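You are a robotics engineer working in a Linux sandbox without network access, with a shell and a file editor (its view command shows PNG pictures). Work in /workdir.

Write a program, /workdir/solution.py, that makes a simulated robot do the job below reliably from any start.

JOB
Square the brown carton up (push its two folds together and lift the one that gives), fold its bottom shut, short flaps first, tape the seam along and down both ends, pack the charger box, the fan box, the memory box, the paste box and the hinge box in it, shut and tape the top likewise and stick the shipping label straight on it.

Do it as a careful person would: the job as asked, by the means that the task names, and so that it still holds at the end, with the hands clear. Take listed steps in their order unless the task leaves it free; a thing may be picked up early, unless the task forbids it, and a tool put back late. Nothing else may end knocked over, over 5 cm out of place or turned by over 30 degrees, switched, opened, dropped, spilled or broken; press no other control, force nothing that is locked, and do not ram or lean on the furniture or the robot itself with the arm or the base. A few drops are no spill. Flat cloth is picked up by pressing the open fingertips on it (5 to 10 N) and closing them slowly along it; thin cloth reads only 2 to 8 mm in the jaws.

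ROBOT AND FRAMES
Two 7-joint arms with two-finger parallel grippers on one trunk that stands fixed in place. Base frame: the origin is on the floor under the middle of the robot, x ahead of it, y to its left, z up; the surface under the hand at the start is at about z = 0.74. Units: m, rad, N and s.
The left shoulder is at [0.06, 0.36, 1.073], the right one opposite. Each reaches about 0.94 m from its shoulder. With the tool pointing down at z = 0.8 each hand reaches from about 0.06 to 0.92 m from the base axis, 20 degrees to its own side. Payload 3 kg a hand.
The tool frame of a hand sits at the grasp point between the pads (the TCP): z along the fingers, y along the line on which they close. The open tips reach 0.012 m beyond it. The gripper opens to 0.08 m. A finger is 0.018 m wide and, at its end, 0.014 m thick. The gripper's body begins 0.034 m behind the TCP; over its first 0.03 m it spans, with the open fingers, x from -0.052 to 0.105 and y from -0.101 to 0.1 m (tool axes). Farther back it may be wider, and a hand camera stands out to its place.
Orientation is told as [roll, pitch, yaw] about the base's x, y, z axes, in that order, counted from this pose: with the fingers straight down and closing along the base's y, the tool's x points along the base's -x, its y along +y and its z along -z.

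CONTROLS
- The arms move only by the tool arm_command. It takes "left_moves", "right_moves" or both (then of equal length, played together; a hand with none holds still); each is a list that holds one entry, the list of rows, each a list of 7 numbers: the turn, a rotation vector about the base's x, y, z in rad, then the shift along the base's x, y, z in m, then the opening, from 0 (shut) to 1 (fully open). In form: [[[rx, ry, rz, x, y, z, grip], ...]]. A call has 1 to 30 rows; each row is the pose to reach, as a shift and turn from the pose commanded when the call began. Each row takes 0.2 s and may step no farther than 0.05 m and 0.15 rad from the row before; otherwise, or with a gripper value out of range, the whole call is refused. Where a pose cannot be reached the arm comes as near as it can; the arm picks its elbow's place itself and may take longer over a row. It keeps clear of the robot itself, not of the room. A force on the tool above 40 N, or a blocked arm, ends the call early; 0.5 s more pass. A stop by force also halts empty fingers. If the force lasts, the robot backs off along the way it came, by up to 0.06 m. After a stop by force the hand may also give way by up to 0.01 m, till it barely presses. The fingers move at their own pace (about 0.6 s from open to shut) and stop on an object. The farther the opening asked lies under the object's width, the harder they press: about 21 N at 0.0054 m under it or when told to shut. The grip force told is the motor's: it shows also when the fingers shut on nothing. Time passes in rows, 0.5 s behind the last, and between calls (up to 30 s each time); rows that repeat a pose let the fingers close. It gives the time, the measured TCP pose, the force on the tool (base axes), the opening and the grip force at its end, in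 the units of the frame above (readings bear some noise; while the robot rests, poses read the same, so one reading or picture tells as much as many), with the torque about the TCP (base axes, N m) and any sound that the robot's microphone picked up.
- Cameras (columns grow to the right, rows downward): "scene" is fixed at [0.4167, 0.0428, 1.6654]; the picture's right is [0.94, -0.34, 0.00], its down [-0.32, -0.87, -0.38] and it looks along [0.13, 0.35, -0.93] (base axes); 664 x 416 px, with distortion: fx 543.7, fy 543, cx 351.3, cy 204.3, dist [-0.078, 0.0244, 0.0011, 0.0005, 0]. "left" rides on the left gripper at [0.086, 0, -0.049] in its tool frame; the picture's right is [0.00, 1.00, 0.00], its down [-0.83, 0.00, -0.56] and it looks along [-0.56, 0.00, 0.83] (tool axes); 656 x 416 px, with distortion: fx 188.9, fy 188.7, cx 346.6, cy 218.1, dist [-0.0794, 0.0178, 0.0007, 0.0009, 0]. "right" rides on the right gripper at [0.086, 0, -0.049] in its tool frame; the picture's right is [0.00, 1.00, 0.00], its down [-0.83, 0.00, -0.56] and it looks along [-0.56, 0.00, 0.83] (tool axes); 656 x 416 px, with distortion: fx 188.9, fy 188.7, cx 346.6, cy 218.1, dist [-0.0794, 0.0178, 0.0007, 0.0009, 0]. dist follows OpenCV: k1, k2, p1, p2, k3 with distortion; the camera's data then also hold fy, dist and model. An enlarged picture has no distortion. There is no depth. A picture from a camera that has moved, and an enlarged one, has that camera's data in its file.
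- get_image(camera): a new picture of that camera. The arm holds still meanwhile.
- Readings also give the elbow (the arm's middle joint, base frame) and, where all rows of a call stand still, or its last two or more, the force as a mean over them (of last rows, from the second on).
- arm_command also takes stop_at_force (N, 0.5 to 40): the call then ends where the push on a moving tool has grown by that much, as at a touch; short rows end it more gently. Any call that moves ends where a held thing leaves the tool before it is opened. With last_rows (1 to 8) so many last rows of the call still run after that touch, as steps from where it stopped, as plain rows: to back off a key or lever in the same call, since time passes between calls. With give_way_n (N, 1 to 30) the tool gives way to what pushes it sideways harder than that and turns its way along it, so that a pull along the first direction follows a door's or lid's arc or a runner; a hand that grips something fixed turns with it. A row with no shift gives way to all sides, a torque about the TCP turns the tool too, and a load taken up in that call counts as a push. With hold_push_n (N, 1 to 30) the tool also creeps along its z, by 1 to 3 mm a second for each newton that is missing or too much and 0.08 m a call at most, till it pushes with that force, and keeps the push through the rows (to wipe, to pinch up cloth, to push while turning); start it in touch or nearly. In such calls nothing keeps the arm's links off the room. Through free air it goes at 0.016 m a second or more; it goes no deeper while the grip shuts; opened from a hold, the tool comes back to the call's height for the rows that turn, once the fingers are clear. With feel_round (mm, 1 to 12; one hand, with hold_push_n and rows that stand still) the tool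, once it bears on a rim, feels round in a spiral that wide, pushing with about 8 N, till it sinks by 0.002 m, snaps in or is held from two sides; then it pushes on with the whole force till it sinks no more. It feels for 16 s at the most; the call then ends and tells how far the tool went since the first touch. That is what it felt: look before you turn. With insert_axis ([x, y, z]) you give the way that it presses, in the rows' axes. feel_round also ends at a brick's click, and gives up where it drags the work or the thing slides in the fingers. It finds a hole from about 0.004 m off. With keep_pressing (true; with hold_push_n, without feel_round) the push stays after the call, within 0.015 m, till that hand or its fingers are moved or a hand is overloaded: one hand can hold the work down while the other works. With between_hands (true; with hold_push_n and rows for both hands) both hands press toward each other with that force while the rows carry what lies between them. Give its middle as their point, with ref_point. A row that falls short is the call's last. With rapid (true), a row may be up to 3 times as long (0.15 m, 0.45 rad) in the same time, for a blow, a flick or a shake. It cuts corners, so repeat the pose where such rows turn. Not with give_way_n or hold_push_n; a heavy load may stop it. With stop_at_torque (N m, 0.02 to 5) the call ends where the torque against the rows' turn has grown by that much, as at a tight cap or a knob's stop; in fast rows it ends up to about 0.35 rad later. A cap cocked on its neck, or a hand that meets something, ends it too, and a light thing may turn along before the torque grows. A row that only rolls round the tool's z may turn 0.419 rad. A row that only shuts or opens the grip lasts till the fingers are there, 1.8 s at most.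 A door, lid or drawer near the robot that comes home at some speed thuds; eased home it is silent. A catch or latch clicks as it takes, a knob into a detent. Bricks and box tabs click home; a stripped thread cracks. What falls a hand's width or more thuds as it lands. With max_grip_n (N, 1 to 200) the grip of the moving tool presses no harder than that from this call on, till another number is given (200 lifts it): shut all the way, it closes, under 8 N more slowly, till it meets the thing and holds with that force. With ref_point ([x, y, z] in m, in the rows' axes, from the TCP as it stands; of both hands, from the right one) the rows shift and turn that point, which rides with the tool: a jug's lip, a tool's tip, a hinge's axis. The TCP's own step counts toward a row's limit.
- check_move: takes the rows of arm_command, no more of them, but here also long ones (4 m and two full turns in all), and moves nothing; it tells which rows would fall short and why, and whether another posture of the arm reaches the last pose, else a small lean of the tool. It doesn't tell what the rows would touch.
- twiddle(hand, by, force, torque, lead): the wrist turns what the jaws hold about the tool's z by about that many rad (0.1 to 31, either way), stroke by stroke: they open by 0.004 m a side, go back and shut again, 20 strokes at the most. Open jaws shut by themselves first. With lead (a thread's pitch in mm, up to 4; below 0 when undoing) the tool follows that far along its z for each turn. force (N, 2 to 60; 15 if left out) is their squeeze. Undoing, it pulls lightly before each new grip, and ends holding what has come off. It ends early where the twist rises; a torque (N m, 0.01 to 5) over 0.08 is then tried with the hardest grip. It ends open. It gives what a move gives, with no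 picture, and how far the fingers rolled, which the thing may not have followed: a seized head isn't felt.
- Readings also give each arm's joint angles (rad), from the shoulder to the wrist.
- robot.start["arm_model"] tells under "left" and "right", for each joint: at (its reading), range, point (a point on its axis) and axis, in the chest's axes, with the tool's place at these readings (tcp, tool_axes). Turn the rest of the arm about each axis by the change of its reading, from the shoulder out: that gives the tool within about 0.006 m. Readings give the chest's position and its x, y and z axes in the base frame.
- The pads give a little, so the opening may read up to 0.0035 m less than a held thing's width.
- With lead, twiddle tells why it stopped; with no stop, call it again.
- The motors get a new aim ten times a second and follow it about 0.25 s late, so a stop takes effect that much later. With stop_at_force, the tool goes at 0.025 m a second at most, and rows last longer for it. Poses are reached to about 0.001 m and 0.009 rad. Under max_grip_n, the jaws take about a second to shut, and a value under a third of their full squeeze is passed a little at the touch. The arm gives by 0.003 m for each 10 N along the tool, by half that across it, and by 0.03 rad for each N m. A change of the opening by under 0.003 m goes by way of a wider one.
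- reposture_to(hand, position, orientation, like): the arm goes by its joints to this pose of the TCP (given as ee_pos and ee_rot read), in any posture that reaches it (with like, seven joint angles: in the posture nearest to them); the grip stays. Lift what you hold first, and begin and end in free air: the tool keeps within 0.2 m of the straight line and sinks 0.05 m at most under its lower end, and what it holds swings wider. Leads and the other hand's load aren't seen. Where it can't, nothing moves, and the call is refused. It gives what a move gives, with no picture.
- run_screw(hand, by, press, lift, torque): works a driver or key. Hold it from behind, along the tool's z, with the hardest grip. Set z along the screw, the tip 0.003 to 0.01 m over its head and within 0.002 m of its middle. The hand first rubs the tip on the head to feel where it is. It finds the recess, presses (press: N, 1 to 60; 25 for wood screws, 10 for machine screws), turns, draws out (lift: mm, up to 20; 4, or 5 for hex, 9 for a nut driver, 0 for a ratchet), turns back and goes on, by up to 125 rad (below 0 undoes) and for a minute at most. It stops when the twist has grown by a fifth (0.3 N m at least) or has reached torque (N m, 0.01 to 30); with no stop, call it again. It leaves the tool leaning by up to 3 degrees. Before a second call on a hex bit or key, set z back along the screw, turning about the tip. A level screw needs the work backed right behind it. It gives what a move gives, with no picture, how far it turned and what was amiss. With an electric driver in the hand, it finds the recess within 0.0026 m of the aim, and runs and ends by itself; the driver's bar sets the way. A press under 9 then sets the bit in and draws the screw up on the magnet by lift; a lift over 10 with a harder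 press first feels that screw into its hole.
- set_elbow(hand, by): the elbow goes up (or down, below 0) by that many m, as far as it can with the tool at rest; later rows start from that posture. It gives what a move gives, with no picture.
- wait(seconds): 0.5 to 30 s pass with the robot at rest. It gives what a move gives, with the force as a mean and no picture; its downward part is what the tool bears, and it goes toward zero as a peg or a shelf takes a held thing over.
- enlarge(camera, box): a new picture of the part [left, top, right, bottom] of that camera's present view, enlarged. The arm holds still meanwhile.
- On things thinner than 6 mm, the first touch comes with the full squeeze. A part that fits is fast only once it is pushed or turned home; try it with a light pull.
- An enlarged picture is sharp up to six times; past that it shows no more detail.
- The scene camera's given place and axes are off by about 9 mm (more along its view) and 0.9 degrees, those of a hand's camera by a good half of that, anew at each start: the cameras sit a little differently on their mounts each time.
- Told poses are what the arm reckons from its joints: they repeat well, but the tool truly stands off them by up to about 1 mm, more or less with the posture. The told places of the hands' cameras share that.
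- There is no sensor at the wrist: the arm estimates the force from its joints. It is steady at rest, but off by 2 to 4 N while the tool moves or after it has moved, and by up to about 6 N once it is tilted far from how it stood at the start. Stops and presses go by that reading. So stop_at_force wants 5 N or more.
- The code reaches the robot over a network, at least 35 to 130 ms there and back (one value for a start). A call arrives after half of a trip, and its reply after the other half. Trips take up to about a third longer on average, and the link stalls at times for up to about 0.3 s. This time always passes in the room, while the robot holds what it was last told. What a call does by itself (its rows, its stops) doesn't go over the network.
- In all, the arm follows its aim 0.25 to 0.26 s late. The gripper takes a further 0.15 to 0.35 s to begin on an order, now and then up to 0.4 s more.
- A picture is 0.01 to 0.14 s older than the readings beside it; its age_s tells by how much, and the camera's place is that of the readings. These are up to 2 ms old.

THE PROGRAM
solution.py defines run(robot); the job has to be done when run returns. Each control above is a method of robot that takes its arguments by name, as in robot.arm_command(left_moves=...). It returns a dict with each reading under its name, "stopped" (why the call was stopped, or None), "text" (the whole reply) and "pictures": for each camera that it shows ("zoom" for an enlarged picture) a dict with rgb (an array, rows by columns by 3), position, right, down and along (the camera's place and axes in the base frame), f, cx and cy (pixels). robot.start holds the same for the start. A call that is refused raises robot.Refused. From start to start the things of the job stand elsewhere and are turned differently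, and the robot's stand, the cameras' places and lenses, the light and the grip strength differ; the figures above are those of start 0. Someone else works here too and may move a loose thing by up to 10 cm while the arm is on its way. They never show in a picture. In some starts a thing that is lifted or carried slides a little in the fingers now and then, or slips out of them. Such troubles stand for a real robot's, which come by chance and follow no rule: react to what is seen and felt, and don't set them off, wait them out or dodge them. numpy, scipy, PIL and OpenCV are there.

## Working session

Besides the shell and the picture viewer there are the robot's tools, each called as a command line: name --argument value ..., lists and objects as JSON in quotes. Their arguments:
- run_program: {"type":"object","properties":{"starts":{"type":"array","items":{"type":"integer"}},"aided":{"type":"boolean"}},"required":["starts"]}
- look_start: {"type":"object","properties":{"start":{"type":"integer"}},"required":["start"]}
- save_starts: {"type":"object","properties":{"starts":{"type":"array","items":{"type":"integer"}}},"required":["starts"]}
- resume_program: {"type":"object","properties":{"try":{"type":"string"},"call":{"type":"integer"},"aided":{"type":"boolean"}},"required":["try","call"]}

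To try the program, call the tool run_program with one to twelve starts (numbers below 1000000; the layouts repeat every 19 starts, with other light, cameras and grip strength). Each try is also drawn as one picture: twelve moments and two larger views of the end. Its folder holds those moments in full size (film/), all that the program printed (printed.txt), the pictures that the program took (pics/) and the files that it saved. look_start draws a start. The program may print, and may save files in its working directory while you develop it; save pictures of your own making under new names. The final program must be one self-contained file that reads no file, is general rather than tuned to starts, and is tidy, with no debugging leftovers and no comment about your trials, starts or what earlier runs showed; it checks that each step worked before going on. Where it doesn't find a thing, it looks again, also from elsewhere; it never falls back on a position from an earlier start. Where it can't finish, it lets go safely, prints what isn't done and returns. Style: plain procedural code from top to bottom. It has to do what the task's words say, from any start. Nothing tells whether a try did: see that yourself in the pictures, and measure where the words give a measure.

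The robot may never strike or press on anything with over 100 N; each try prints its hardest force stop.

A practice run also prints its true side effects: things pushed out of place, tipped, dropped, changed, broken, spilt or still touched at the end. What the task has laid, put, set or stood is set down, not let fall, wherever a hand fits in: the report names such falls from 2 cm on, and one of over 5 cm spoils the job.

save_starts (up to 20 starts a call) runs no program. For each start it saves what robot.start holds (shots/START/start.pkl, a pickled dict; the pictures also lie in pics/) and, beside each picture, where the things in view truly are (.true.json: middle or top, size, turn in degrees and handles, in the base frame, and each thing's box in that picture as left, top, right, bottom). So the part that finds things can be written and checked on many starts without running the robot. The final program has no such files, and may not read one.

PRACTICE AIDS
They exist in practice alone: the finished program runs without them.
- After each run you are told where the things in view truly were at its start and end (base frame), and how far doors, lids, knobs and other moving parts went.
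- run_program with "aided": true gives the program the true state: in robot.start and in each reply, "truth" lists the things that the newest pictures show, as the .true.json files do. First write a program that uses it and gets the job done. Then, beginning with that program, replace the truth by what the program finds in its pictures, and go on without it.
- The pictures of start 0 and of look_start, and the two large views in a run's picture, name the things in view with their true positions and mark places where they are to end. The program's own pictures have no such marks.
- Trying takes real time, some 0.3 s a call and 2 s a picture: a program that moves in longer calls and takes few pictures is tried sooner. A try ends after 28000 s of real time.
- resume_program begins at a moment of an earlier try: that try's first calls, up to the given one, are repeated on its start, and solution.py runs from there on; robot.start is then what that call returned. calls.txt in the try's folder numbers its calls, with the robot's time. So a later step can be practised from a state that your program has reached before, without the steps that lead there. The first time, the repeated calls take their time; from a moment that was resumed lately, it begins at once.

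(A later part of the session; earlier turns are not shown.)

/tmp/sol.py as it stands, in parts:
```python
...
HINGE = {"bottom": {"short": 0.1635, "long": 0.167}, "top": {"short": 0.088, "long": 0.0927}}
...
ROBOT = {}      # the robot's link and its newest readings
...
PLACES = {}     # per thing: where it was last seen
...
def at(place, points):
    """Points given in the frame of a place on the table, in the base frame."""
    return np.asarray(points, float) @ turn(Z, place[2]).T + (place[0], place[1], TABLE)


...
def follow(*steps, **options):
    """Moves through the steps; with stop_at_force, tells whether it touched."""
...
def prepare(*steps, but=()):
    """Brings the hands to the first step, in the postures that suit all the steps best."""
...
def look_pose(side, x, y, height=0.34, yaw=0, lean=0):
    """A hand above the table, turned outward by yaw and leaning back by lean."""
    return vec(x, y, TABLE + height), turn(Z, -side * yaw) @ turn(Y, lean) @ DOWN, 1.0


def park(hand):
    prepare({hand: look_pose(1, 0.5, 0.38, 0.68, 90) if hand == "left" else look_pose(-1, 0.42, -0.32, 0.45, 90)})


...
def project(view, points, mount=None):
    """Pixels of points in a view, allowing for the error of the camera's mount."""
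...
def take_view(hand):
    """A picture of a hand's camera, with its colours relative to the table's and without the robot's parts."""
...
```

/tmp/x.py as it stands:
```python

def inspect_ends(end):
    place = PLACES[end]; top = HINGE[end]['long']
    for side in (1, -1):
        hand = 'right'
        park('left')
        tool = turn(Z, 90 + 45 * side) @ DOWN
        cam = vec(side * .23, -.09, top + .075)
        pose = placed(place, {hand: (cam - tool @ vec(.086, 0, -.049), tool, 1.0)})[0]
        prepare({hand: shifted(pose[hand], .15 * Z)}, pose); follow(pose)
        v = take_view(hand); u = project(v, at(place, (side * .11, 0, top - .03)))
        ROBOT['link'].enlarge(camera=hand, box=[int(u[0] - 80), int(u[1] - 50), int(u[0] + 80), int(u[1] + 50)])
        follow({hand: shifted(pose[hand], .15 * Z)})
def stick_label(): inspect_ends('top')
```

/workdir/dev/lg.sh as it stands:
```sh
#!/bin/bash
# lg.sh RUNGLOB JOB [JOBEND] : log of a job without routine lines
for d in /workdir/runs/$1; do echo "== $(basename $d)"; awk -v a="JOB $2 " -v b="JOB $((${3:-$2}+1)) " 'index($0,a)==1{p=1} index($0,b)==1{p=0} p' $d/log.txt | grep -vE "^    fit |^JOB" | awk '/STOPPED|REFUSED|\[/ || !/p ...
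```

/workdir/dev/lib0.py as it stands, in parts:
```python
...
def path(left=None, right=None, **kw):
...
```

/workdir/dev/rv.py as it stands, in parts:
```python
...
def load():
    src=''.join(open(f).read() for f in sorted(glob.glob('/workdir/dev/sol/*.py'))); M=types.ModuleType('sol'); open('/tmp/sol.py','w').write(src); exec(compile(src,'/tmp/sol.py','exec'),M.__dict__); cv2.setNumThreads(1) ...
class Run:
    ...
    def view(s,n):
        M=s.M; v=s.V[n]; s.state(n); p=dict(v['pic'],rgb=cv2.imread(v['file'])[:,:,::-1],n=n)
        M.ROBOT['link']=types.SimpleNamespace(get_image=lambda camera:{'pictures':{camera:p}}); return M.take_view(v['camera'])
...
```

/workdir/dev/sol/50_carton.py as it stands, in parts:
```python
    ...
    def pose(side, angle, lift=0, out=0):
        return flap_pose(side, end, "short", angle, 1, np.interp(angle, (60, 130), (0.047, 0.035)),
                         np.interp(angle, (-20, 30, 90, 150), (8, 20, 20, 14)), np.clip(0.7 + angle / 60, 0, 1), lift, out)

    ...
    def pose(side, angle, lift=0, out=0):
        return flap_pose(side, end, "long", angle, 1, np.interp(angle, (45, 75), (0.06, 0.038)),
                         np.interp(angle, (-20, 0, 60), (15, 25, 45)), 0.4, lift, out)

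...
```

resume_program --try "037_start3" --call 370 --aided true

```text
start 3: the program ran to its end; ended at 759 s after 11 calls; force stops 0; side effects: none; picture: runs/038_start3/film.png
truly, at the start (base frame, m): charger box middle [0.721, 0.431, 0.755], turned 147.0 degrees; brown carton inside top [0.519, 0.195, 0.818], turned -99.0 degrees; fan box middle [0.741, 0.263, 0.751], turned -81.0 degrees; memory box middle [0.741, 0.159, 0.749], turned 110.0 degrees; paste box middle [0.749, 0.045, 0.752], turned 50.0 degrees; hinge box middle [0.87, -0.048, 0.752], turned -116.0 degrees; shipping label middle [0.527, 0.425, 0.815], turned -103.0 degrees; label feeder middle [0.552, 0.419, 0.777], turned -103.0 degrees; brown carton left bottom flap middle [0.485, 0.237, 0.748], turned to 0.0 degrees (shut 90.0, open 0.0); brown carton front bottom flap middle [0.476, 0.203, 0.742], turned to 0.0 degrees (shut 90.0, open 0.0); brown carton back bottom flap middle [0.452, 0.055, 0.751], turned to 0.0 degrees (shut 90.0, open 0.0); brown carton left wall middle [0.564, 0.224, 0.748], turned to 2.0 degrees (shut 90.0, open 0.0); brown carton back wall middle [0.535, 0.041, 0.751], turned to 178.0 degrees (shut 90.0, open 0.0); red tape gun middle [0.602, -0.161, 0.769], turned 10.0 degrees; brown carton left top flap middle [0.643, 0.211, 0.748], turned to 0.0 degrees (shut 90.0, open 0.0); brown carton back top flap middle [0.617, 0.028, 0.751], turned to 0.0 degrees (shut 90.0, open 0.0)
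truly, at the end (base frame, m): brown carton middle [0.543, 0.16, 0.787], turned 12.0 degrees; shipping label middle [0.527, 0.425, 0.815], turned -103.0 degrees
truly, parts that move: brown carton left bottom flap turns from 90 (shut) to 0 (open) degrees: 0 at the start, 0 to 141 on the way, 89.7 at the end; brown carton front bottom flap turns from 90 (shut) to 0 (open) degrees: 0 at the start, -0.2 to 90.3 on the way, 90 at the end; brown carton back bottom flap turns from 90 (shut) to 0 (open) degrees: 0 at the start, -0.5 to 90.4 on the way, 90 at the end; brown carton left wall turns from 90 (shut) to 0 (open) degrees: 2 at the start, 2 to 135 on the way, 89.4 at the end; brown carton back wall turns from 90 (shut) to 0 (open) degrees: 178 at the start, 45 to 178 on the way, 90.6 at the end; brown carton left top flap turns from 90 (shut) to 0 (open) degrees: 0 at the start, -90.2 to 147.2 on the way, 90 at the end; brown carton back top flap turns from 90 (shut) to 0 (open) degrees: 0 at the start, -81.1 to 90.3 on the way, 90.3 at the end; brown carton front top flap turns from 90 (shut) to 0 (open) degrees: 0 at the start, -80.4 to 90.3 on the way, 90.3 at the end
The left hand could not get clear: left hand out of reach, approached as far as the arm can row 4 (row 4: the arm is stretched; short by 0.007 m and 0.0 rad)
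Stopped: an arm finds no way to its next pose. Not done: sticking the label on.
```

```bash
cd /workdir && cat runs/038_start3/log.txt | cut -c1-200; ls runs/038_start3/pics; W=190 N=60 dev/lg.sh '037_start2' 10;  W=190 N=40 dev/lg.sh '037_start2' 2
```

```text
JOB 12 stick_label () at call 370
#371 t752 rp prepare:16<park:1<inspect_ends:4 l q(0.1,-0.2,-0.1,1.3,-0.0,2.0,-1.6) dq0.11
#372 t753 mv prepare:21<park:1<inspect_ends:4 |l e(0,0,0) F(-0,-2,-2) o79.9
  REFUSED reposture_to right prepare:16<inspect_ends:8<stick_label:0 it found no way there; nothing moved
  REFUSED reposture_to right prepare:16<inspect_ends:8<stick_label:0 it found no way there; nothing moved
TROUBLE require<prepare<inspect_ends<stick_label an arm finds no way to its next pose
#376 t754 mv let_go:7 |l e(0,0,0) F(-0,-2,-2) o79.9
#377 t756 mv let_go:8 |l e(-1,0,-45) F(0,-0,0) o79.9 [left hand out of reach, approached as far as the arm can: row 4 (row 4: the arm is stretched; short by 0.007 m and 0.0 rad)]
#378 t757 mv let_go:7 |r e(0,0,0) F(-1,1,0) o79.9
#379 t759 mv let_go:8 |r e(0,-0,0) F(-2,2,0) o79.9
RETURNED job 12
414_scene.json
414_scene.png
419_scene.json
419_scene.png
420_left.json
420_left.png
421_right.json
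421_right.png
== 037_start2
    best_place ['(0.5300,0.1020,12.0)'] 
    locate True top (0.4465,0.0965,90.1,0.1,-49.3,-47.8,-43.0,-42.0) ERR(3,-2) 0.1 btf=-42 bw=90 ftf=-42 ltf=-48 lw=90 rtf=-48 rw=90 
#308 t592 rp move_carton:15<fold_shut:2 l q(0.1,-0.3,0.1,2.7,0.6,0.8,-0.3) dq0.02
#309 t595 rp move_carton:15<fold_shut:2 r q(0.5,-0.1,0.1,2.5,0.6,0.6,-3.0) dq0.01
#311 t599 mv move_carton:16 |l e(0,1,0) F(1,0,-1) o3.2 |r e(0,0,1) F(0,2,-1) o3.2
#312 t606 mv move_carton:18 |l F(1,-1,0) o40.3 |r F(0,-1,-1) o40.1
#313 t607 mv move_carton:18 |l e(0,0,-1) F(1,-2,-2) o56.3 |r e(0,0,-1) F(1,0,-1) o56.3
    locate True top (0.5330,0.1034,11.8,0.2,-38.5,-36.4,-44.6,-43.1) ERR(3,-2) -0.2 btf=-42 bw=90 ftf=-42 ltf=-36 lw=90 rtf=-37 
#319 t618 rp push_flaps:3<fold_shut:6 l q(0.3,0.7,0.0,1.3,0.1,1.3,-1.1) dq0.03
#320 t620 rp push_flaps:3<fold_shut:6 r q(0.8,-0.1,0.2,2.5,-0.2,0.7,-0.6) dq0.04
#322 t626 mv push_flaps:4 |l e(-3,-2,2) F(-8,-2,6) o80.0 |r e(2,1,3) F(2,0,4) o80.0
#323 t649 wait push_flaps:5 |l e(-3,-2,2) F(-7,-2,7) o80.0 |r e(1,0,2) F(1,1,2) o80.0
#324 t650 mv push_flaps:7 |l F(-1,-1,0) o79.8 |r e(0,-1,-1) F(0,0,-1) o79.8
    locate True top (0.5344,0.1034,11.6,92.5,112.1,-44.8,-42.4) ERR(3,-3) 0.6 btf=-42 bw=90 ftf=-42 ltf=118 lw=90 rtf=120 
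    shows top 0.00 
    shows top 0.00 
#330 t658 rp push_flaps:3<fold_shut:11 l q(0.2,-0.2,-0.1,2.6,0.4,0.7,-1.5) dq0.04
#331 t659 rp push_flaps:3<fold_shut:11 r q(0.5,0.2,-0.0,2.1,0.3,0.8,-1.5) dq0.10
#333 t667 mv push_flaps:4 |l e(0,-1,4) F(-1,-2,8) o31.5 |r e(0,2,4) F(3,4,9) o31.5
#334 t678 wait push_flaps:5 |l e(0,-1,4) F(-1,-3,8) o31.5 |r e(0,2,4) F(2,3,7) o31.5
#335 t680 mv push_flaps:7 |l F(-1,-1,-1) o31.5 |r e(0,0,-1) F(1,1,-1) o31.5
    END 10 bbf=90 btf=54 bw=90 fbf=90 ftf=54 ltf=118 lw=90 rtf=120 rw=90
== 037_start2
    best_place ['(0.4750,0.1020,12.0)'] 
    locate True bottom (0.4316,0.0690,41.0,-10.8,3.3,-2.5,3.7,2.1) ERR(14,9) 1.0 bbf=0 bw=79 fbf=0 lbf=0 lw=101 rbf=-0 rw=101 
#49 t123 rp move_carton:15<fold_shut:2 r q(0.7,-0.2,-0.0,2.4,0.0,0.7,0.0) dq0.01
#50 t127 rp move_carton:15<fold_shut:2 l q(0.3,-0.3,0.0,2.4,0.2,1.1,1.0) dq0.01
#52 t131 mv move_carton:16 |l F(1,-3,0) o3.2 |r e(0,-1,0) F(-2,2,0) o3.4
#53 t137 mv move_carton:18 |l F(-1,-1,2) o40.1 |r e(-1,0,0) F(-2,0,1) o40.3
    locate True bottom (0.4769,0.1002,13.8,-9.1,2.0,0.9,2.9,1.3) ERR(14,1) 1.8 bbf=-0 bw=81 fbf=-0 ftf=0 lbf=0 lw=99 rbf=-0 rw=99 
#59 t147 rp push_flaps:3<fold_shut:6 l q(0.3,0.3,0.1,1.7,0.1,1.3,-1.0) dq0.06
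#60 t149 rp push_flaps:3<fold_shut:6 r q(0.9,-0.2,0.1,2.4,-0.1,0.9,-0.7) dq0.02
#62 t155 mv push_flaps:4 |l e(-2,-1,1) F(-5,-4,2) o80.0 |r e(2,1,3) F(2,1,5) o80.0
#63 t177 wait push_flaps:5 |l e(-1,-1,1) F(-5,-3,2) o80.0 |r e(2,1,3) F(2,1,4) o80.0
#64 t179 mv push_flaps:7 |l F(0,-2,1) o80.0 |r F(-1,0,2) o80.0
    locate True bottom (0.4826,0.1025,13.5,89.3,89.2,1.5,-0.4) ERR(4,-1) 0.5 bbf=-0 bw=90 fbf=-0 ftf=0 lbf=86 lw=90 rbf=93 rw=90 
    shows bottom 0.05 
    shows bottom 0.00 
#70 t186 rp push_flaps:3<fold_shut:11 l q(0.1,-0.4,0.1,2.6,0.4,0.9,-1.3) dq0.01
#71 t188 rp push_flaps:3<fold_shut:11 r q(0.6,0.0,0.0,2.1,0.3,0.9,-1.4) dq0.08
#73 t196 mv push_flaps:4 |l e(1,-1,5) F(0,-2,11) o31.7 |r e(0,1,5) F(1,1,6) o31.7
#74 t207 wait push_flaps:5 |l e(1,-1,5) F(1,-2,11) o31.7 |r e(0,1,4) F(2,1,5) o31.7
#75 t209 mv push_flaps:7 |l F(1,-1,-1) o31.7 |r F(1,1,-1) o31.7
    END 2 bbf=53 bw=90 fbf=53 ftf=1 lbf=87 lw=90 rbf=92 rw=90
```

```bash
cd /workdir && W=200 N=130 dev/lg.sh '037_start2' 5 9 | grep -v "rp park"; python3 - <<'E'
import pickle
D=pickle.load(open('/workdir/runs/037_start2/dev.pkl','rb'))
print([(v['n'],v['camera']) for v in D['views'] if 295<v['n']<330])
E
ls runs/037_start2/pics | grep png | tr '\n' ' ' | cut -c1-2500; cat dev/rv.py
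```

```text
== 037_start2
    locate True top (0.4477,0.0930,90.0,-49.1,-48.1,-42.6,-42.3) ERR(4,-2) 0.0 btf=-42 ftf=-42 ltf=-48 lw=90 rtf=-48 rw=90 
    locate True memory (0.6792,0.3753,99.0) ERR(2,-1) 1.0  
    plan_pick ['left', (180, 8, 0)] 
#184 t398 rp pick:6<pack:5 l q(0.0,0.3,-0.0,1.9,-0.2,1.0,-1.3) dq0.01
#186 t401 mv pick:7 |l F(0,-1,0) o56.1
    locate True memory (0.6795,0.3767,98.3) ERR(2,1) 0.3  
#188 t402 mv pick:14 |l e(0,0,1) F(0,-1,0) o56.1
#189 t403 mv pick:15 |l F(0,-1,0) o56.1
#190 t405 mv pick:16 |l F(0,-2,-1) o40.5
#191 t407 mv pick:18 |l e(0,1,0) F(-1,0,0) o40.5
#192 t411 rp put_in:8<pack:7 l q(0.5,0.1,0.1,2.1,-0.1,1.4,0.7) dq0.16
#194 t414 mv put_in:9 |l F(-1,-1,1) o40.5
#195 t416 mv put_in:11 |l F(0,-1,0) o40.5
#196 t417 mv put_in:13 |l F(0,-1,0) o57.5
#197 t419 mv put_in:14 |l e(0,0,-1) F(-1,-2,0) o57.5
    END 5 bbf=90 btf=-42 bw=90 fbf=90 ftf=-42 lbf=90 ltf=-48 rbf=90 rtf=-48 rw=90
    locate True top (0.4479,0.0927,90.0,-49.2,-47.8,-42.5,-42.2) ERR(4,-2) 0.0 btf=-42 ftf=-42 ltf=-48 lw=90 rtf=-48 rw=90 
    locate True paste (0.7681,0.0343,88.4) ERR(3,-1) -0.6  
    plan_pick ['left', (150, 8, 0)] 
#206 t433 rp pick:6<pack:5 l q(0.4,0.9,0.1,1.0,-0.2,1.3,-1.6) dq0.03
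#208 t436 mv pick:7 |l e(1,0,0) F(0,-1,0) o52.5
    locate True paste (0.7675,0.0347,86.5) ERR(2,0) -2.5  
#210 t437 mv pick:14 |l F(0,0,0) o52.5
#211 t438 mv pick:15 |l F(0,-1,0) o52.5
#212 t440 mv pick:16 |l F(1,0,0) o25.0
#213 t442 mv pick:18 |l e(0,1,0) F(1,0,0) o25.0
#214 t445 rp put_in:8<pack:7 l q(0.6,0.0,-0.0,2.3,0.6,1.1,0.1) dq0.03
#216 t449 mv put_in:9 |l F(0,-2,0) o25.0
#217 t450 mv put_in:11 |l F(0,-1,1) o25.0
#218 t452 mv put_in:13 |l F(0,-2,1) o42.0
#219 t453 mv put_in:14 |l F(0,-2,0) o42.0
    END 6 bbf=90 btf=-42 bw=90 fbf=90 ftf=-42 lbf=90 ltf=-48 lw=90 rbf=90 rtf=-48 rw=90
    locate True top (0.4479,0.0928,90.1,-49.3,-47.9,-42.6,-42.2) ERR(4,-2) 0.1 btf=-42 ftf=-42 ltf=-48 lw=90 rtf=-48 rw=90 
    locate True charger (0.7229,0.4580,0.8) ERR(1,-1) 0.8  
    plan_pick ['left', (210, 44, -20)] 
#228 t465 rp pick:6<pack:5 l q(-0.1,0.3,0.0,2.0,-1.3,0.6,-1.8) dq0.03
#230 t468 mv pick:7 |l F(2,1,1) o80.0
    locate True charger (0.7248,0.4592,0.3) ERR(3,0) 0.3  
#232 t469 mv pick:14 |l e(0,1,0) F(1,2,0) o80.0
#233 t472 mv pick:15 |l e(0,0,1) F(1,1,3) o79.8
#234 t473 mv pick:16 |l e(0,0,1) F(1,2,6) o53.3
#235 t475 mv pick:21 |l e(0,0,1) F(2,2,1) o78.3
#236 t478 mv pick:22 |l F(0,1,0) o78.3
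    locate True top (0.4480,0.0929,90.1,-49.3,-47.9,-42.7,-42.0) ERR(4,-2) 0.1 btf=-42 ftf=-42 ltf=-48 lw=90 rtf=-48 rw=90 
    locate True charger (0.7238,0.4626,13.8) ERR(1,-1) -0.2  
    plan_pick ['left', (210, 44, -10)] 
#244 t490 rp pick:6<pack:5 l q(-0.1,0.3,0.1,2.0,-1.2,0.6,-1.6) dq0.02
#246 t492 mv pick:7 |l F(3,0,2) o78.3
    locate True charger (0.7261,0.4643,13.9) ERR(3,0) -0.1  
#248 t493 mv pick:14 |l F(2,1,1) o78.3
#249 t494 mv pick:15 |l e(0,0,1) F(2,0,0) o78.3
#250 t496 mv pick:16 |l e(0,0,2) F(1,1,4) o50.4
#251 t498 mv pick:18 |l e(0,1,-1) F(2,1,-2) o50.4
#252 t502 rp put_in:8<pack:7 l q(0.4,0.0,0.1,2.2,0.2,1.2,0.4) dq0.10
#254 t505 mv put_in:9 |l e(-1,0,1) F(0,-2,-1) o50.4
#255 t507 mv put_in:11 |l e(1,0,11) F(0,-3,0) o49.1 STOPPED stopped in row 4 (left hand): the force on the tool changed by as much as was asked; the commanded pose now lies on the row's line, as far a
#256 t508 mv put_in:13 |l e(-1,0,0) F(0,-2,0) o64.3
#257 t510 mv put_in:14 |l e(0,1,0) F(0,-2,-1) o64.3
    END 7 bbf=90 btf=-42 bw=90 fbf=90 ftf=-42 lbf=90 ltf=-48 lw=90 rbf=90 rtf=-48 rw=90
    locate True top (0.4465,0.0966,90.0,-49.1,-47.9,-43.0,-41.8) ERR(4,-2) -0.0 btf=-42 ftf=-42 ltf=-48 lw=90 rtf=-48 rw=90 
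    locate True fan (0.7594,0.1613,51.3) ERR(3,-1) 0.3  
    plan_pick ['left', (180, 8, 0)] 
#266 t522 rp pick:6<pack:5 l q(0.3,0.6,0.0,1.4,-0.2,1.1,-1.9) dq0.02
#268 t525 mv pick:7 |l F(1,0,0) o69.1
    locate True fan (0.7595,0.1620,51.9) ERR(3,0) 0.9  
#270 t526 mv pick:14 |l F(1,-1,1) o69.1
#271 t527 mv pick:15 |l F(0,0,0) o69.1
#272 t529 mv pick:16 |l F(0,0,0) o54.4
#273 t531 mv pick:18 |l e(-1,0,-1) F(0,0,-2) o54.4
#274 t535 rp put_in:8<pack:7 l q(0.6,-0.1,0.0,2.4,0.1,1.0,0.5) dq0.01
#276 t538 mv put_in:9 |l e(0,0,1) F(0,-1,2) o54.4
#277 t540 mv put_in:11 |l e(1,0,15) F(1,-1,0) o54.4 STOPPED stopped in row 3 (left hand): the force on the tool changed by as much as was asked; the commanded pose now lies on the row's line, as far a
#278 t541 mv put_in:13 |l F(1,-1,0) o71.4
#279 t542 mv put_in:14 |l e(0,1,0) F(0,-1,-1) o71.4
    END 8 bbf=90 btf=-42 bw=90 fbf=90 ftf=-42 lbf=90 ltf=-48 lw=90 rbf=90 rtf=-48 rw=90
    locate True top (0.4464,0.0964,90.0,-49.2,-48.0,-42.9,-41.8) ERR(3,-3) 0.0 btf=-42 ftf=-42 ltf=-48 lw=90 rtf=-48 rw=90 
    locate True hinge (0.6810,-0.0023,167.8) ERR(3,0) 0.8  
    plan_pick ['right', (0, 8, 0)] 
#288 t555 rp pick:6<pack:5 r q(0.2,0.6,0.4,1.5,-0.4,1.0,-2.2) dq0.01
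#290 t558 mv pick:7 |r F(0,-1,-1) o48.1
    locate True hinge (0.6795,-0.0017,167.4) ERR(2,0) 0.4  
#292 t559 mv pick:14 |r F(-1,1,0) o48.1
#293 t560 mv pick:15 |r F(-1,-1,0) o48.1
#294 t562 mv pick:16 |r F(-1,-1,0) o33.4
#295 t564 mv pick:18 |r F(0,0,0) o33.4
#296 t569 rp put_in:8<pack:7 r q(0.8,0.3,0.1,1.9,0.1,1.1,0.8) dq0.05
#298 t572 mv put_in:9 |r F(-1,0,0) o33.4
#299 t573 mv put_in:11 |r e(0,1,15) F(-1,0,2) o33.4 STOPPED stopped in row 3 (right hand): the force on the tool changed by as much as was asked; the commanded pose now lies on the row's line, as far 
#300 t575 mv put_in:13 |r e(0,-1,0) F(-1,0,1) o50.4
#301 t576 mv put_in:14 |r e(-1,-1,-1) F(3,0,0) o50.4
    END 9 bbf=90 btf=-42 bw=90 fbf=90 ftf=-42 lbf=90 ltf=-48 lw=90 rbf=90 rtf=-48 rw=90
[(302, 'scene'), (306, 'left'), (307, 'right'), (317, 'left'), (318, 'right'), (328, 'left'), (329, 'right')]
000_left.png 000_right.png 000_scene.png 004_left.png 005_right.png 010_left.png 011_right.png 016_left.png 017_right.png 022_left.png 023_right.png 024_scene.png 029_left.png 030_right.png 037_left.png 038_right.png 055_scene.png 060_left.png 061_right.png 073_left.png 074_right.png 086_left.png 087_right.png 096_scene.png 100_left.png 101_right.png 107_right.png 114_zoom.png 116_zoom.png 118_zoom.png 120_zoom.png 123_zoom.png 125_zoom.png 127_zoom.png 129_zoom.png 131_zoom.png 134_zoom.png 136_zoom.png 138_zoom.png 140_zoom.png 142_zoom.png 144_zoom.png 146_zoom.png 157_left.png 158_right.png 159_scene.png 161_left.png 162_right.png 173_left.png 174_right.png 185_left.png 186_right.png 198_left.png 199_right.png 206_scene.png 210_left.png 211_right.png 217_left.png 229_scene.png 233_left.png 234_right.png 240_left.png 252_scene.png 256_left.png 257_right.png 263_left.png 273_left.png 274_right.png 280_left.png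 292_scene.png 296_left.png 297_right.png 303_left.png 315_scene.png 319_left.png 320_right.png 326_right.png 338_scene.png 342_left.png 343_right.png 354_left.png 355_right.png 366_left.png 367_right.png 374_scene.png 378_left.png 379_right.png 384_right.png 390_zoom.png 392_zoom.png 394_zoom.png 397_zoom.png 399_zoom.png 401_zoom.png 403_zoom.png 405_zoom.png 407_zoom.png 409_zoom.png 411_zoom.png 413_zoom.png 415_zoom.png 417_zoom.png 419_zoom.png 429_left.png 430_right.png 431_scene.png 433_left.png 434_right.png 438_left.png 439_right.png 447_right.png 450_scene.png 451_left.png 452_right.png 
"""offline replay of a run's views"""
import os; os.environ['OMP_NUM_THREADS']='1'; os.environ['OPENBLAS_NUM_THREADS']='1'
import sys,glob,pickle,copy,types,numpy as np,cv2
np.set_printoptions(precision=3,suppress=True,linewidth=220)
def load():
    src=''.join(open(f).read() for f in sorted(glob.glob('/workdir/dev/sol/*.py'))); M=types.ModuleType('sol'); open('/tmp/sol.py','w').write(src); exec(compile(src,'/tmp/sol.py','exec'),M.__dict__); cv2.setNumThreads(1); return M
class Run:
    def __init__(s,pat,M=None):
        s.d=glob.glob('/workdir/runs/'+pat)[0]; s.D=pickle.load(open(s.d+'/dev.pkl','rb')); s.M=M or load(); s.V={v['n']:v for v in s.D['views']}
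        files=sorted(f for f in glob.glob(s.d+'/pics/*.png') if not os.path.basename(f).startswith('000'))[-len(s.V):]
        for v,f in zip(s.D['views'],files): v['file']=f; assert v['camera'] in f or 'zoom' in f,(f,v['camera'])
        for h in s.M.SIDE: s.M.model_arm(h,s.D['start'])
    def state(s,n):
        M=s.M; v=s.V[n]
        for k,x in (('PLACES','places'),('CAMERAS','cameras'),('ROBOT','robot')): getattr(M,k).clear(); getattr(M,k).update(copy.deepcopy(v[x]))
        for h in M.SIDE: M.AIM[h]=(*M.pose_now(h),M.ROBOT[h+'_opening']/.08)
    def view(s,n):
        M=s.M; v=s.V[n]; s.state(n); p=dict(v['pic'],rgb=cv2.imread(v['file'])[:,:,::-1],n=n)
        M.ROBOT['link']=types.SimpleNamespace(get_image=lambda camera:{'pictures':{camera:p}}); return M.take_view(v['camera'])
    def truth(s,*ns):
        return {t['name']:t for n in ns for t in (s.V[n]['truth'] or [])}
    def carton(s,ns,near):
        """true place of the standing carton (x,y,yaw,skew) from wall centres/inside"""
        T=s.truth(*ns); M=s.M; t=T.get('brown carton inside'); w=[T[k] for k in T if k.endswith(' wall') and 'carton' in k]
        if not t or not w: return None
        lw=w[0]['now'] if 'back' not in w[0]['name'] else 180-w[0]['now']; yaw=near+M.wrap(t['yaw']-near,180); up=t['top'][2]>.87
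        skew=(90-lw)*(1 if up else -1); front=M.turn(M.Z,t['yaw'])@M.vec(0,-1,0); sgn=np.sign(front@M.turn(M.Z,yaw)[:,1])
        return M.vec(*M.moved(M.vec(*t['top'][:2],yaw),(-sgn*.075*M.sin(skew),sgn*.075*(1-M.cos(skew)),0)),skew)
def draw(M,v,things,k=2,like=None,crop=None):
    im=np.clip(v['rgb'],0,255).astype(np.uint8)[:,:,::-1]
    if like: im=np.dstack([(127+120*M.likeness(v,like)).astype(np.uint8)]*3)
    im=cv2.resize(im,None,fx=k,fy=k,interpolation=cv2.INTER_CUBIC); im[cv2.resize(v['free'],None,fx=k,fy=k)<.5,1]//=2; pts=[]
    for i,(n,p) in enumerate(things):
        for part in (M.shape(n,p) if isinstance(n,str) else p):
            h=cv2.convexHull(M.project(v,part).astype(np.float32),returnPoints=False)[:,0]; P=np.vstack([np.linspace(part[a],part[b],6) for a,b in zip(h,np.roll(h,-1))]); q=(M.project(v,P)+.5)*k-.5; pts.append(q)
            cv2.polylines(im,[np.round(q*16).astype(np.int32)],True,((255,255,0),(0,0,255),(0,255,0))[i%3],1,cv2.LINE_AA,4)
    if crop:
        c=(np.vstack(pts).min(0)+np.vstack(pts).max(0))/2; im=cv2.getRectSubPix(im,crop,tuple(np.round(c)+.5))
    return im
```

```bash
cd /workdir && python3 - <<'E'
import cv2,numpy as np
d='runs/037_start2/pics/'
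fs=['273_left','297_right','343_right','366_left','367_right','342_left']
import sys; sys.path.insert(0,'dev')
import rv
R=rv.Run('037_start2'); M=R.M
ims=[]
for v in R.D['views']:
    if any(f in v['file'] for f in fs):
        w=R.view(v['n']); c=M.project(w,M.at(M.PLACES['top'],(0,0,.06)))
        im=cv2.imread(v['file']); im=cv2.getRectSubPix(im,(170,150),tuple(map(float,c))); ims.append(cv2.resize(im,None,fx=2.6,fy=2.6,interpolation=cv2.INTER_CUBIC))
cv2.imwrite('v/a.png',np.vstack([np.hstack(ims[:3]),np.hstack(ims[3:])]))
E
```

```text
(no output)
```

View /workdir/v/a.png

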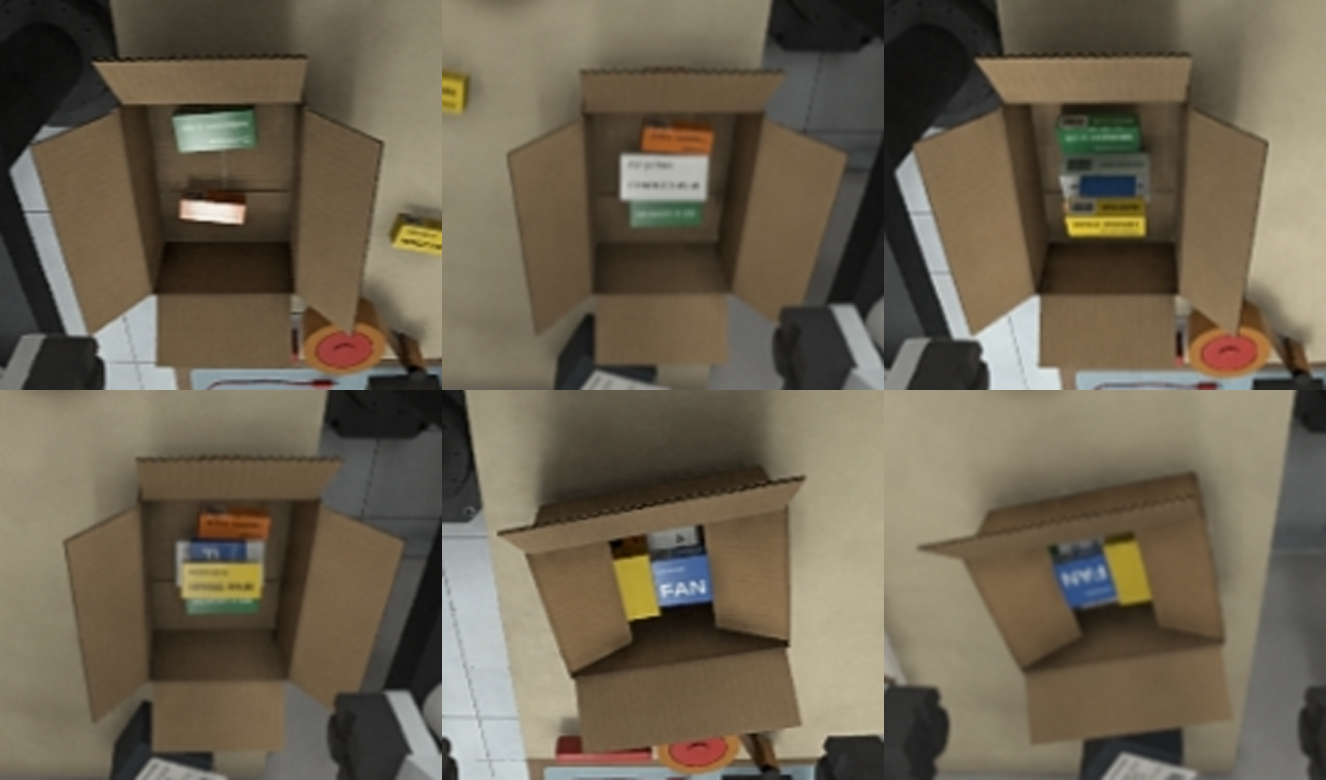

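```bash
cd /workdir
cat > dev/x_look.py <<'E'

def inspect_ends(end):
    place = PLACES[end]; top = HINGE[end]['long']
    park('left')
    for side, x, yaw in ((-1, -.15, 0), (1, .15, 160)):
        p = at(place, (x, 0, 0))
        prepare({'right': look_pose(-1, p[0], p[1], .33, yaw)}); follow({'right': look_pose(-1, p[0], p[1], top + .05, yaw)})
        v = take_view('right'); u = project(v, at(place, (side * .11, 0, top - .035)))
        ROBOT['link'].enlarge(camera='right', box=[int(u[0] - 96), int(u[1] - 60), int(u[0] + 96), int(u[1] + 60)])
        follow({'right': look_pose(-1, p[0], p[1], .33, yaw)})
E
(cat dev/x_look.py; echo "
def stick_label():
    inspect_ends('top')") > /tmp/x.py; python3 dev/build.py resume=037_start3:12 extra=/tmp/x.py snap=0
```

```text
resume /workdir/runs/037_start3 call 370 t 749.3 ['369 749.4 s get_image', '370 749.9 s get_image', '371 750.8 s arm_command']
1568 lines
```

resume_program --try "037_start3" --call 370

```text
start 3: the program ran to its end; ended at 766 s after 17 calls; force stops 0; side effects: none; picture: runs/039_start3/film.png
truly, at the start (base frame, m): charger box middle [0.721, 0.431, 0.755], turned 147.0 degrees; brown carton inside top [0.519, 0.195, 0.818], turned -99.0 degrees; fan box middle [0.741, 0.263, 0.751], turned -81.0 degrees; memory box middle [0.741, 0.159, 0.749], turned 110.0 degrees; paste box middle [0.749, 0.045, 0.752], turned 50.0 degrees; hinge box middle [0.87, -0.048, 0.752], turned -116.0 degrees; shipping label middle [0.527, 0.425, 0.815], turned -103.0 degrees; label feeder middle [0.552, 0.419, 0.777], turned -103.0 degrees; brown carton left bottom flap middle [0.485, 0.237, 0.748], turned to 0.0 degrees (shut 90.0, open 0.0); brown carton front bottom flap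 middle [0.476, 0.203, 0.742], turned to 0.0 degrees (shut 90.0, open 0.0); brown carton back bottom flap middle [0.452, 0.055, 0.751], turned to 0.0 degrees (shut 90.0, open 0.0); brown carton left wall middle [0.564, 0.224, 0.748], turned to 2.0 degrees (shut 90.0, open 0.0); brown carton back wall middle [0.535, 0.041, 0.751], turned to 178.0 degrees (shut 90.0, open 0.0); red tape gun middle [0.602, -0.161, 0.769], turned 10.0 degrees; brown carton left top flap middle [0.643, 0.211, 0.748], turned to 0.0 degrees (shut 90.0, open 0.0); brown carton back top flap middle [0.617, 0.028, 0.751], turned to 0.0 degrees (shut 90.0, open 0.0)
truly, at the end (base frame, m): brown carton middle [0.543, 0.16, 0.787], turned 12.0 degrees; shipping label middle [0.527, 0.425, 0.815], turned -103.0 degrees; brown carton left top flap middle [0.487, 0.07, 0.829], turned to 90.0 degrees (shut 90.0, open 0.0); brown carton front top flap middle [0.551, 0.123, 0.833], turned to 90.3 degrees (shut 90.0, open 0.0); brown carton back top flap middle [0.568, 0.047, 0.833], turned to 90.3 degrees (shut 90.0, open 0.0); brown carton left wall middle [0.45, 0.062, 0.787], turned to 89.4 degrees (shut 90.0, open 0.0); brown carton right top flap middle [0.631, 0.1, 0.829], turned to 90.0 degrees (shut 90.0, open 0.0); brown carton back wall middle [0.576, 0.01, 0.787], turned to 90.6 degrees (shut 90.0, open 0.0)
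truly, parts that move: brown carton left bottom flap turns from 90 (shut) to 0 (open) degrees: 0 at the start, 0 to 89.7 on the way, 89.7 at the end; brown carton front bottom flap turns from 90 (shut) to 0 (open) degrees: 0 at the start, 0 to 0 on the way, 0 at the end; brown carton back bottom flap turns from 90 (shut) to 0 (open) degrees: 0 at the start, 0 to 0 on the way, 0 at the end; brown carton left wall turns from 90 (shut) to 0 (open) degrees: 2 at the start, 2 to 89.4 on the way, 89.4 at the end; brown carton back wall turns from 90 (shut) to 0 (open) degrees: 178 at the start, 90.6 to 178 on the way, 90.6 at the end; brown carton left top flap turns from 90 (shut) to 0 (open) degrees: 0 at the start, 0 to 90 on the way, 90 at the end; brown carton back top flap turns from 90 (shut) to 0 (open) degrees: 0 at the start, 0 to 90.3 on the way, 90.3 at the end; brown carton front top flap turns from 90 (shut) to 0 (open) degrees: 90.3 at the start, 90.3 to 90.3 on the way, 90.3 at the end
The left hand could not get clear: left hand out of reach, approached as far as the arm can row 4 (row 4: the arm is stretched; short by 0.007 m and 0.0 rad)
Stopped: an arm finds no way to its next pose. Not done: sticking the label on.
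```

```bash
cd /workdir && cat runs/039_start3/log.txt | cut -c1-160; ls runs/039_start3/pics/*.png; cat dev/sol/20_arm.py
```

```text
JOB 12 stick_label () at call 370
#371 t752 rp prepare:16<park:1<inspect_ends:2 l q(0.1,-0.2,-0.1,1.3,-0.0,2.0,-1.6) dq0.11
#372 t753 mv prepare:21<park:1<inspect_ends:2 |l e(-0,-0,-0) F(0,-2,-1) o79.9
#373 t756 rp prepare:16<inspect_ends:5<stick_label:1 r q(0.6,-0.0,0.3,2.1,0.0,1.1,0.9) dq0.29
#374 t757 mv prepare:21<inspect_ends:5<stick_label:1 |r e(-0,0,0) F(-1,0,0) o79.9
#375 t759 mv inspect_ends:5 |r e(-0,-0,-0) F(-2,1,1) o79.9
#378 t760 mv inspect_ends:8 |r e(-0,0,0) F(-0,1,0) o79.9
  REFUSED reposture_to right prepare:16<inspect_ends:5<stick_label:1 it found no way there; nothing moved
  REFUSED reposture_to right prepare:16<inspect_ends:5<stick_label:1 it found no way there; nothing moved
TROUBLE require<prepare<inspect_ends<stick_label an arm finds no way to its next pose
#382 t762 mv let_go:7 |l e(-0,-0,0) F(1,-0,-0) o79.9
#383 t763 mv let_go:8 |l e(0,1,-46) F(0,-1,-0) o79.9 [left hand out of reach, approached as far as the arm can: row 4 (row 4: the arm is stretched; short by 0.0
#384 t764 mv let_go:7 |r e(-0,0,0) F(-2,-0,2) o79.9
#385 t766 mv let_go:8 |r e(0,-0,-0) F(-0,1,1) o79.9
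RETURNED job 12
runs/039_start3/pics/415_scene.png
runs/039_start3/pics/421_right.png
runs/039_start3/pics/422_zoom.png
runs/039_start3/pics/426_scene.png
runs/039_start3/pics/427_left.png
runs/039_start3/pics/428_right.png


# ---------------------------------------------------------------- the arms' model

def model_arm(hand, start):
    """Joint axes of an arm, and balls that cover its links: (link, middle, radius)."""
    arm = {key: np.array(value, float) for key, value in start["arm_model"][hand].items()}
    point, tcp = arm["point"] + start["chest position"], arm["tcp"] + start["chest position"]
    axis = arm["axis"] / np.linalg.norm(arm["axis"], axis=1, keepdims=True)
    nearest = []
    for i in range(6):
        along = np.linalg.lstsq(np.c_[axis[i], -axis[i + 1]], point[i + 1] - point[i], rcond=None)[0]
        nearest.append((point[i] + along[0] * axis[i], point[i + 1] + along[1] * axis[i + 1]))
    shoulder, (elbow, forearm), wrist, flange = nearest[0][0], nearest[3], nearest[4][0], nearest[5][1]
    neck = wrist + 0.52 * (forearm - wrist)
    inward = -SIDE[hand] * axis[5]
    x, y, z = arm["tool_axes"]
    rods = [(0, shoulder - 0.3 * Z, shoulder, 0.08, 4), (3, shoulder, elbow, 0.06, 4),
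            (3, elbow - 0.055 * axis[3], elbow + 0.055 * axis[3], 0.058, 3), (4, forearm, neck, 0.056, 4),
            (5, neck + 0.06 * inward, wrist + 0.09 * inward, 0.033, 5), (5, wrist, wrist + 0.08 * inward, 0.055, 3),
            (6, wrist, flange, 0.046, 3), (6, flange - 0.04 * z, flange + 0.075 * z, 0.045, 4),
            (7, tcp - 0.06 * z - 0.078 * y, tcp - 0.06 * z + 0.078 * y, 0.026, 9),
            (7, tcp - 0.085 * z - 0.075 * y, tcp - 0.085 * z + 0.075 * y, 0.028, 7),
            (7, tcp - 0.058 * z + 0.09 * x, tcp - 0.1 * z + 0.04 * x, 0.021, 3),
            (7, tcp - 0.046 * z - 0.04 * x, tcp - 0.066 * z - 0.04 * x, 0.016, 2)]
    balls = [(link, a + k * (b - a), radius) for link, a, b, radius, n in rods for k in np.linspace(0, 1, n)]
    arm["link"], arm["middle"], arm["radius"] = (np.array(column) for column in zip(*balls))
    ARMS[hand] = dict(arm, point=point, axis=axis, tcp=tcp, shoulder=shoulder)


def link_frames(hand, joints):
    """Turn and shift of each link, for many sets of joint angles at once."""
    arm = ARMS[hand]
    turns, shifts = [np.tile(np.eye(3), (len(joints), 1, 1))], [np.zeros((len(joints), 3))]
    for axis, point, angle in zip(arm["axis"], arm["point"], (joints - arm["at"]).T[:, :, None, None]):
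        cross = np.cross(np.eye(3), axis)
        turns.append(turns[-1] @ (np.eye(3) + np.sin(angle) * cross + (1 - np.cos(angle)) * (cross @ cross)))
        shifts.append(shifts[-1] + (turns[-2] - turns[-1]) @ point)
    return np.stack(turns, 1), np.stack(shifts, 1)


def arm_balls(hand, joints):
    arm = ARMS[hand]
    turns, shifts = link_frames(hand, joints)
    return np.einsum("nbij,bj->nbi", turns[:, arm["link"]], arm["middle"]) + shifts[:, arm["link"]]


def finger_balls(opening):
    """Balls that cover the fingers, in the tool's frame, and their radii."""
    rows = [(x, side * (0.04 * opening + out), z, radius) for side in (1, -1) for x in (-0.003, 0.003)
            for out, z, radius in ((0.007, 0.005, 0.008), (0.009, -0.008, 0.01), (0.015, -0.025, 0.012))]
    return np.array(rows)[:, :3], np.array(rows)[:, 3]


def solve_joints(hand, joints, position, tool, rounds):
    """Moves each set of joint angles toward its pose by the least change; also tells how far off it ends."""
    arm = ARMS[hand]
    for done in range(rounds + 1):
        turns, shifts = link_frames(hand, joints)
        tcp = turns[:, 7] @ arm["tcp"] + shifts[:, 7]
        twist = Rotation.from_matrix(tool @ arm["tool_axes"] @ turns[:, 7].transpose(0, 2, 1)).as_rotvec()
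        error = np.hstack([position - tcp, 0.3 * twist])
        if done == rounds:
            return joints, np.linalg.norm(error, axis=1)
        axis = np.einsum("nkij,kj->nki", turns[:, :7], arm["axis"])
        point = np.einsum("nkij,kj->nki", turns[:, :7], arm["point"]) + shifts[:, :7]
        effect = np.concatenate([np.cross(axis, tcp[:, None] - point), 0.3 * axis], axis=2)
        step = (effect @ np.linalg.solve(effect.transpose(0, 2, 1) @ effect + 1e-4 * np.eye(6), error[..., None]))[..., 0]
        step /= np.maximum(1, np.abs(step).max(1, keepdims=True) / 0.3)
        joints = np.clip(joints + step, *arm["range"].T)


def joints_now(hand):
    return np.array([ROBOT[hand + "_joint angles"]], float)


def pose_now(hand):
    return vec(*ROBOT[hand + "_ee_pos"]), Rotation.from_euler("xyz", ROBOT[hand + "_ee_rot"]).as_matrix() @ DOWN
```

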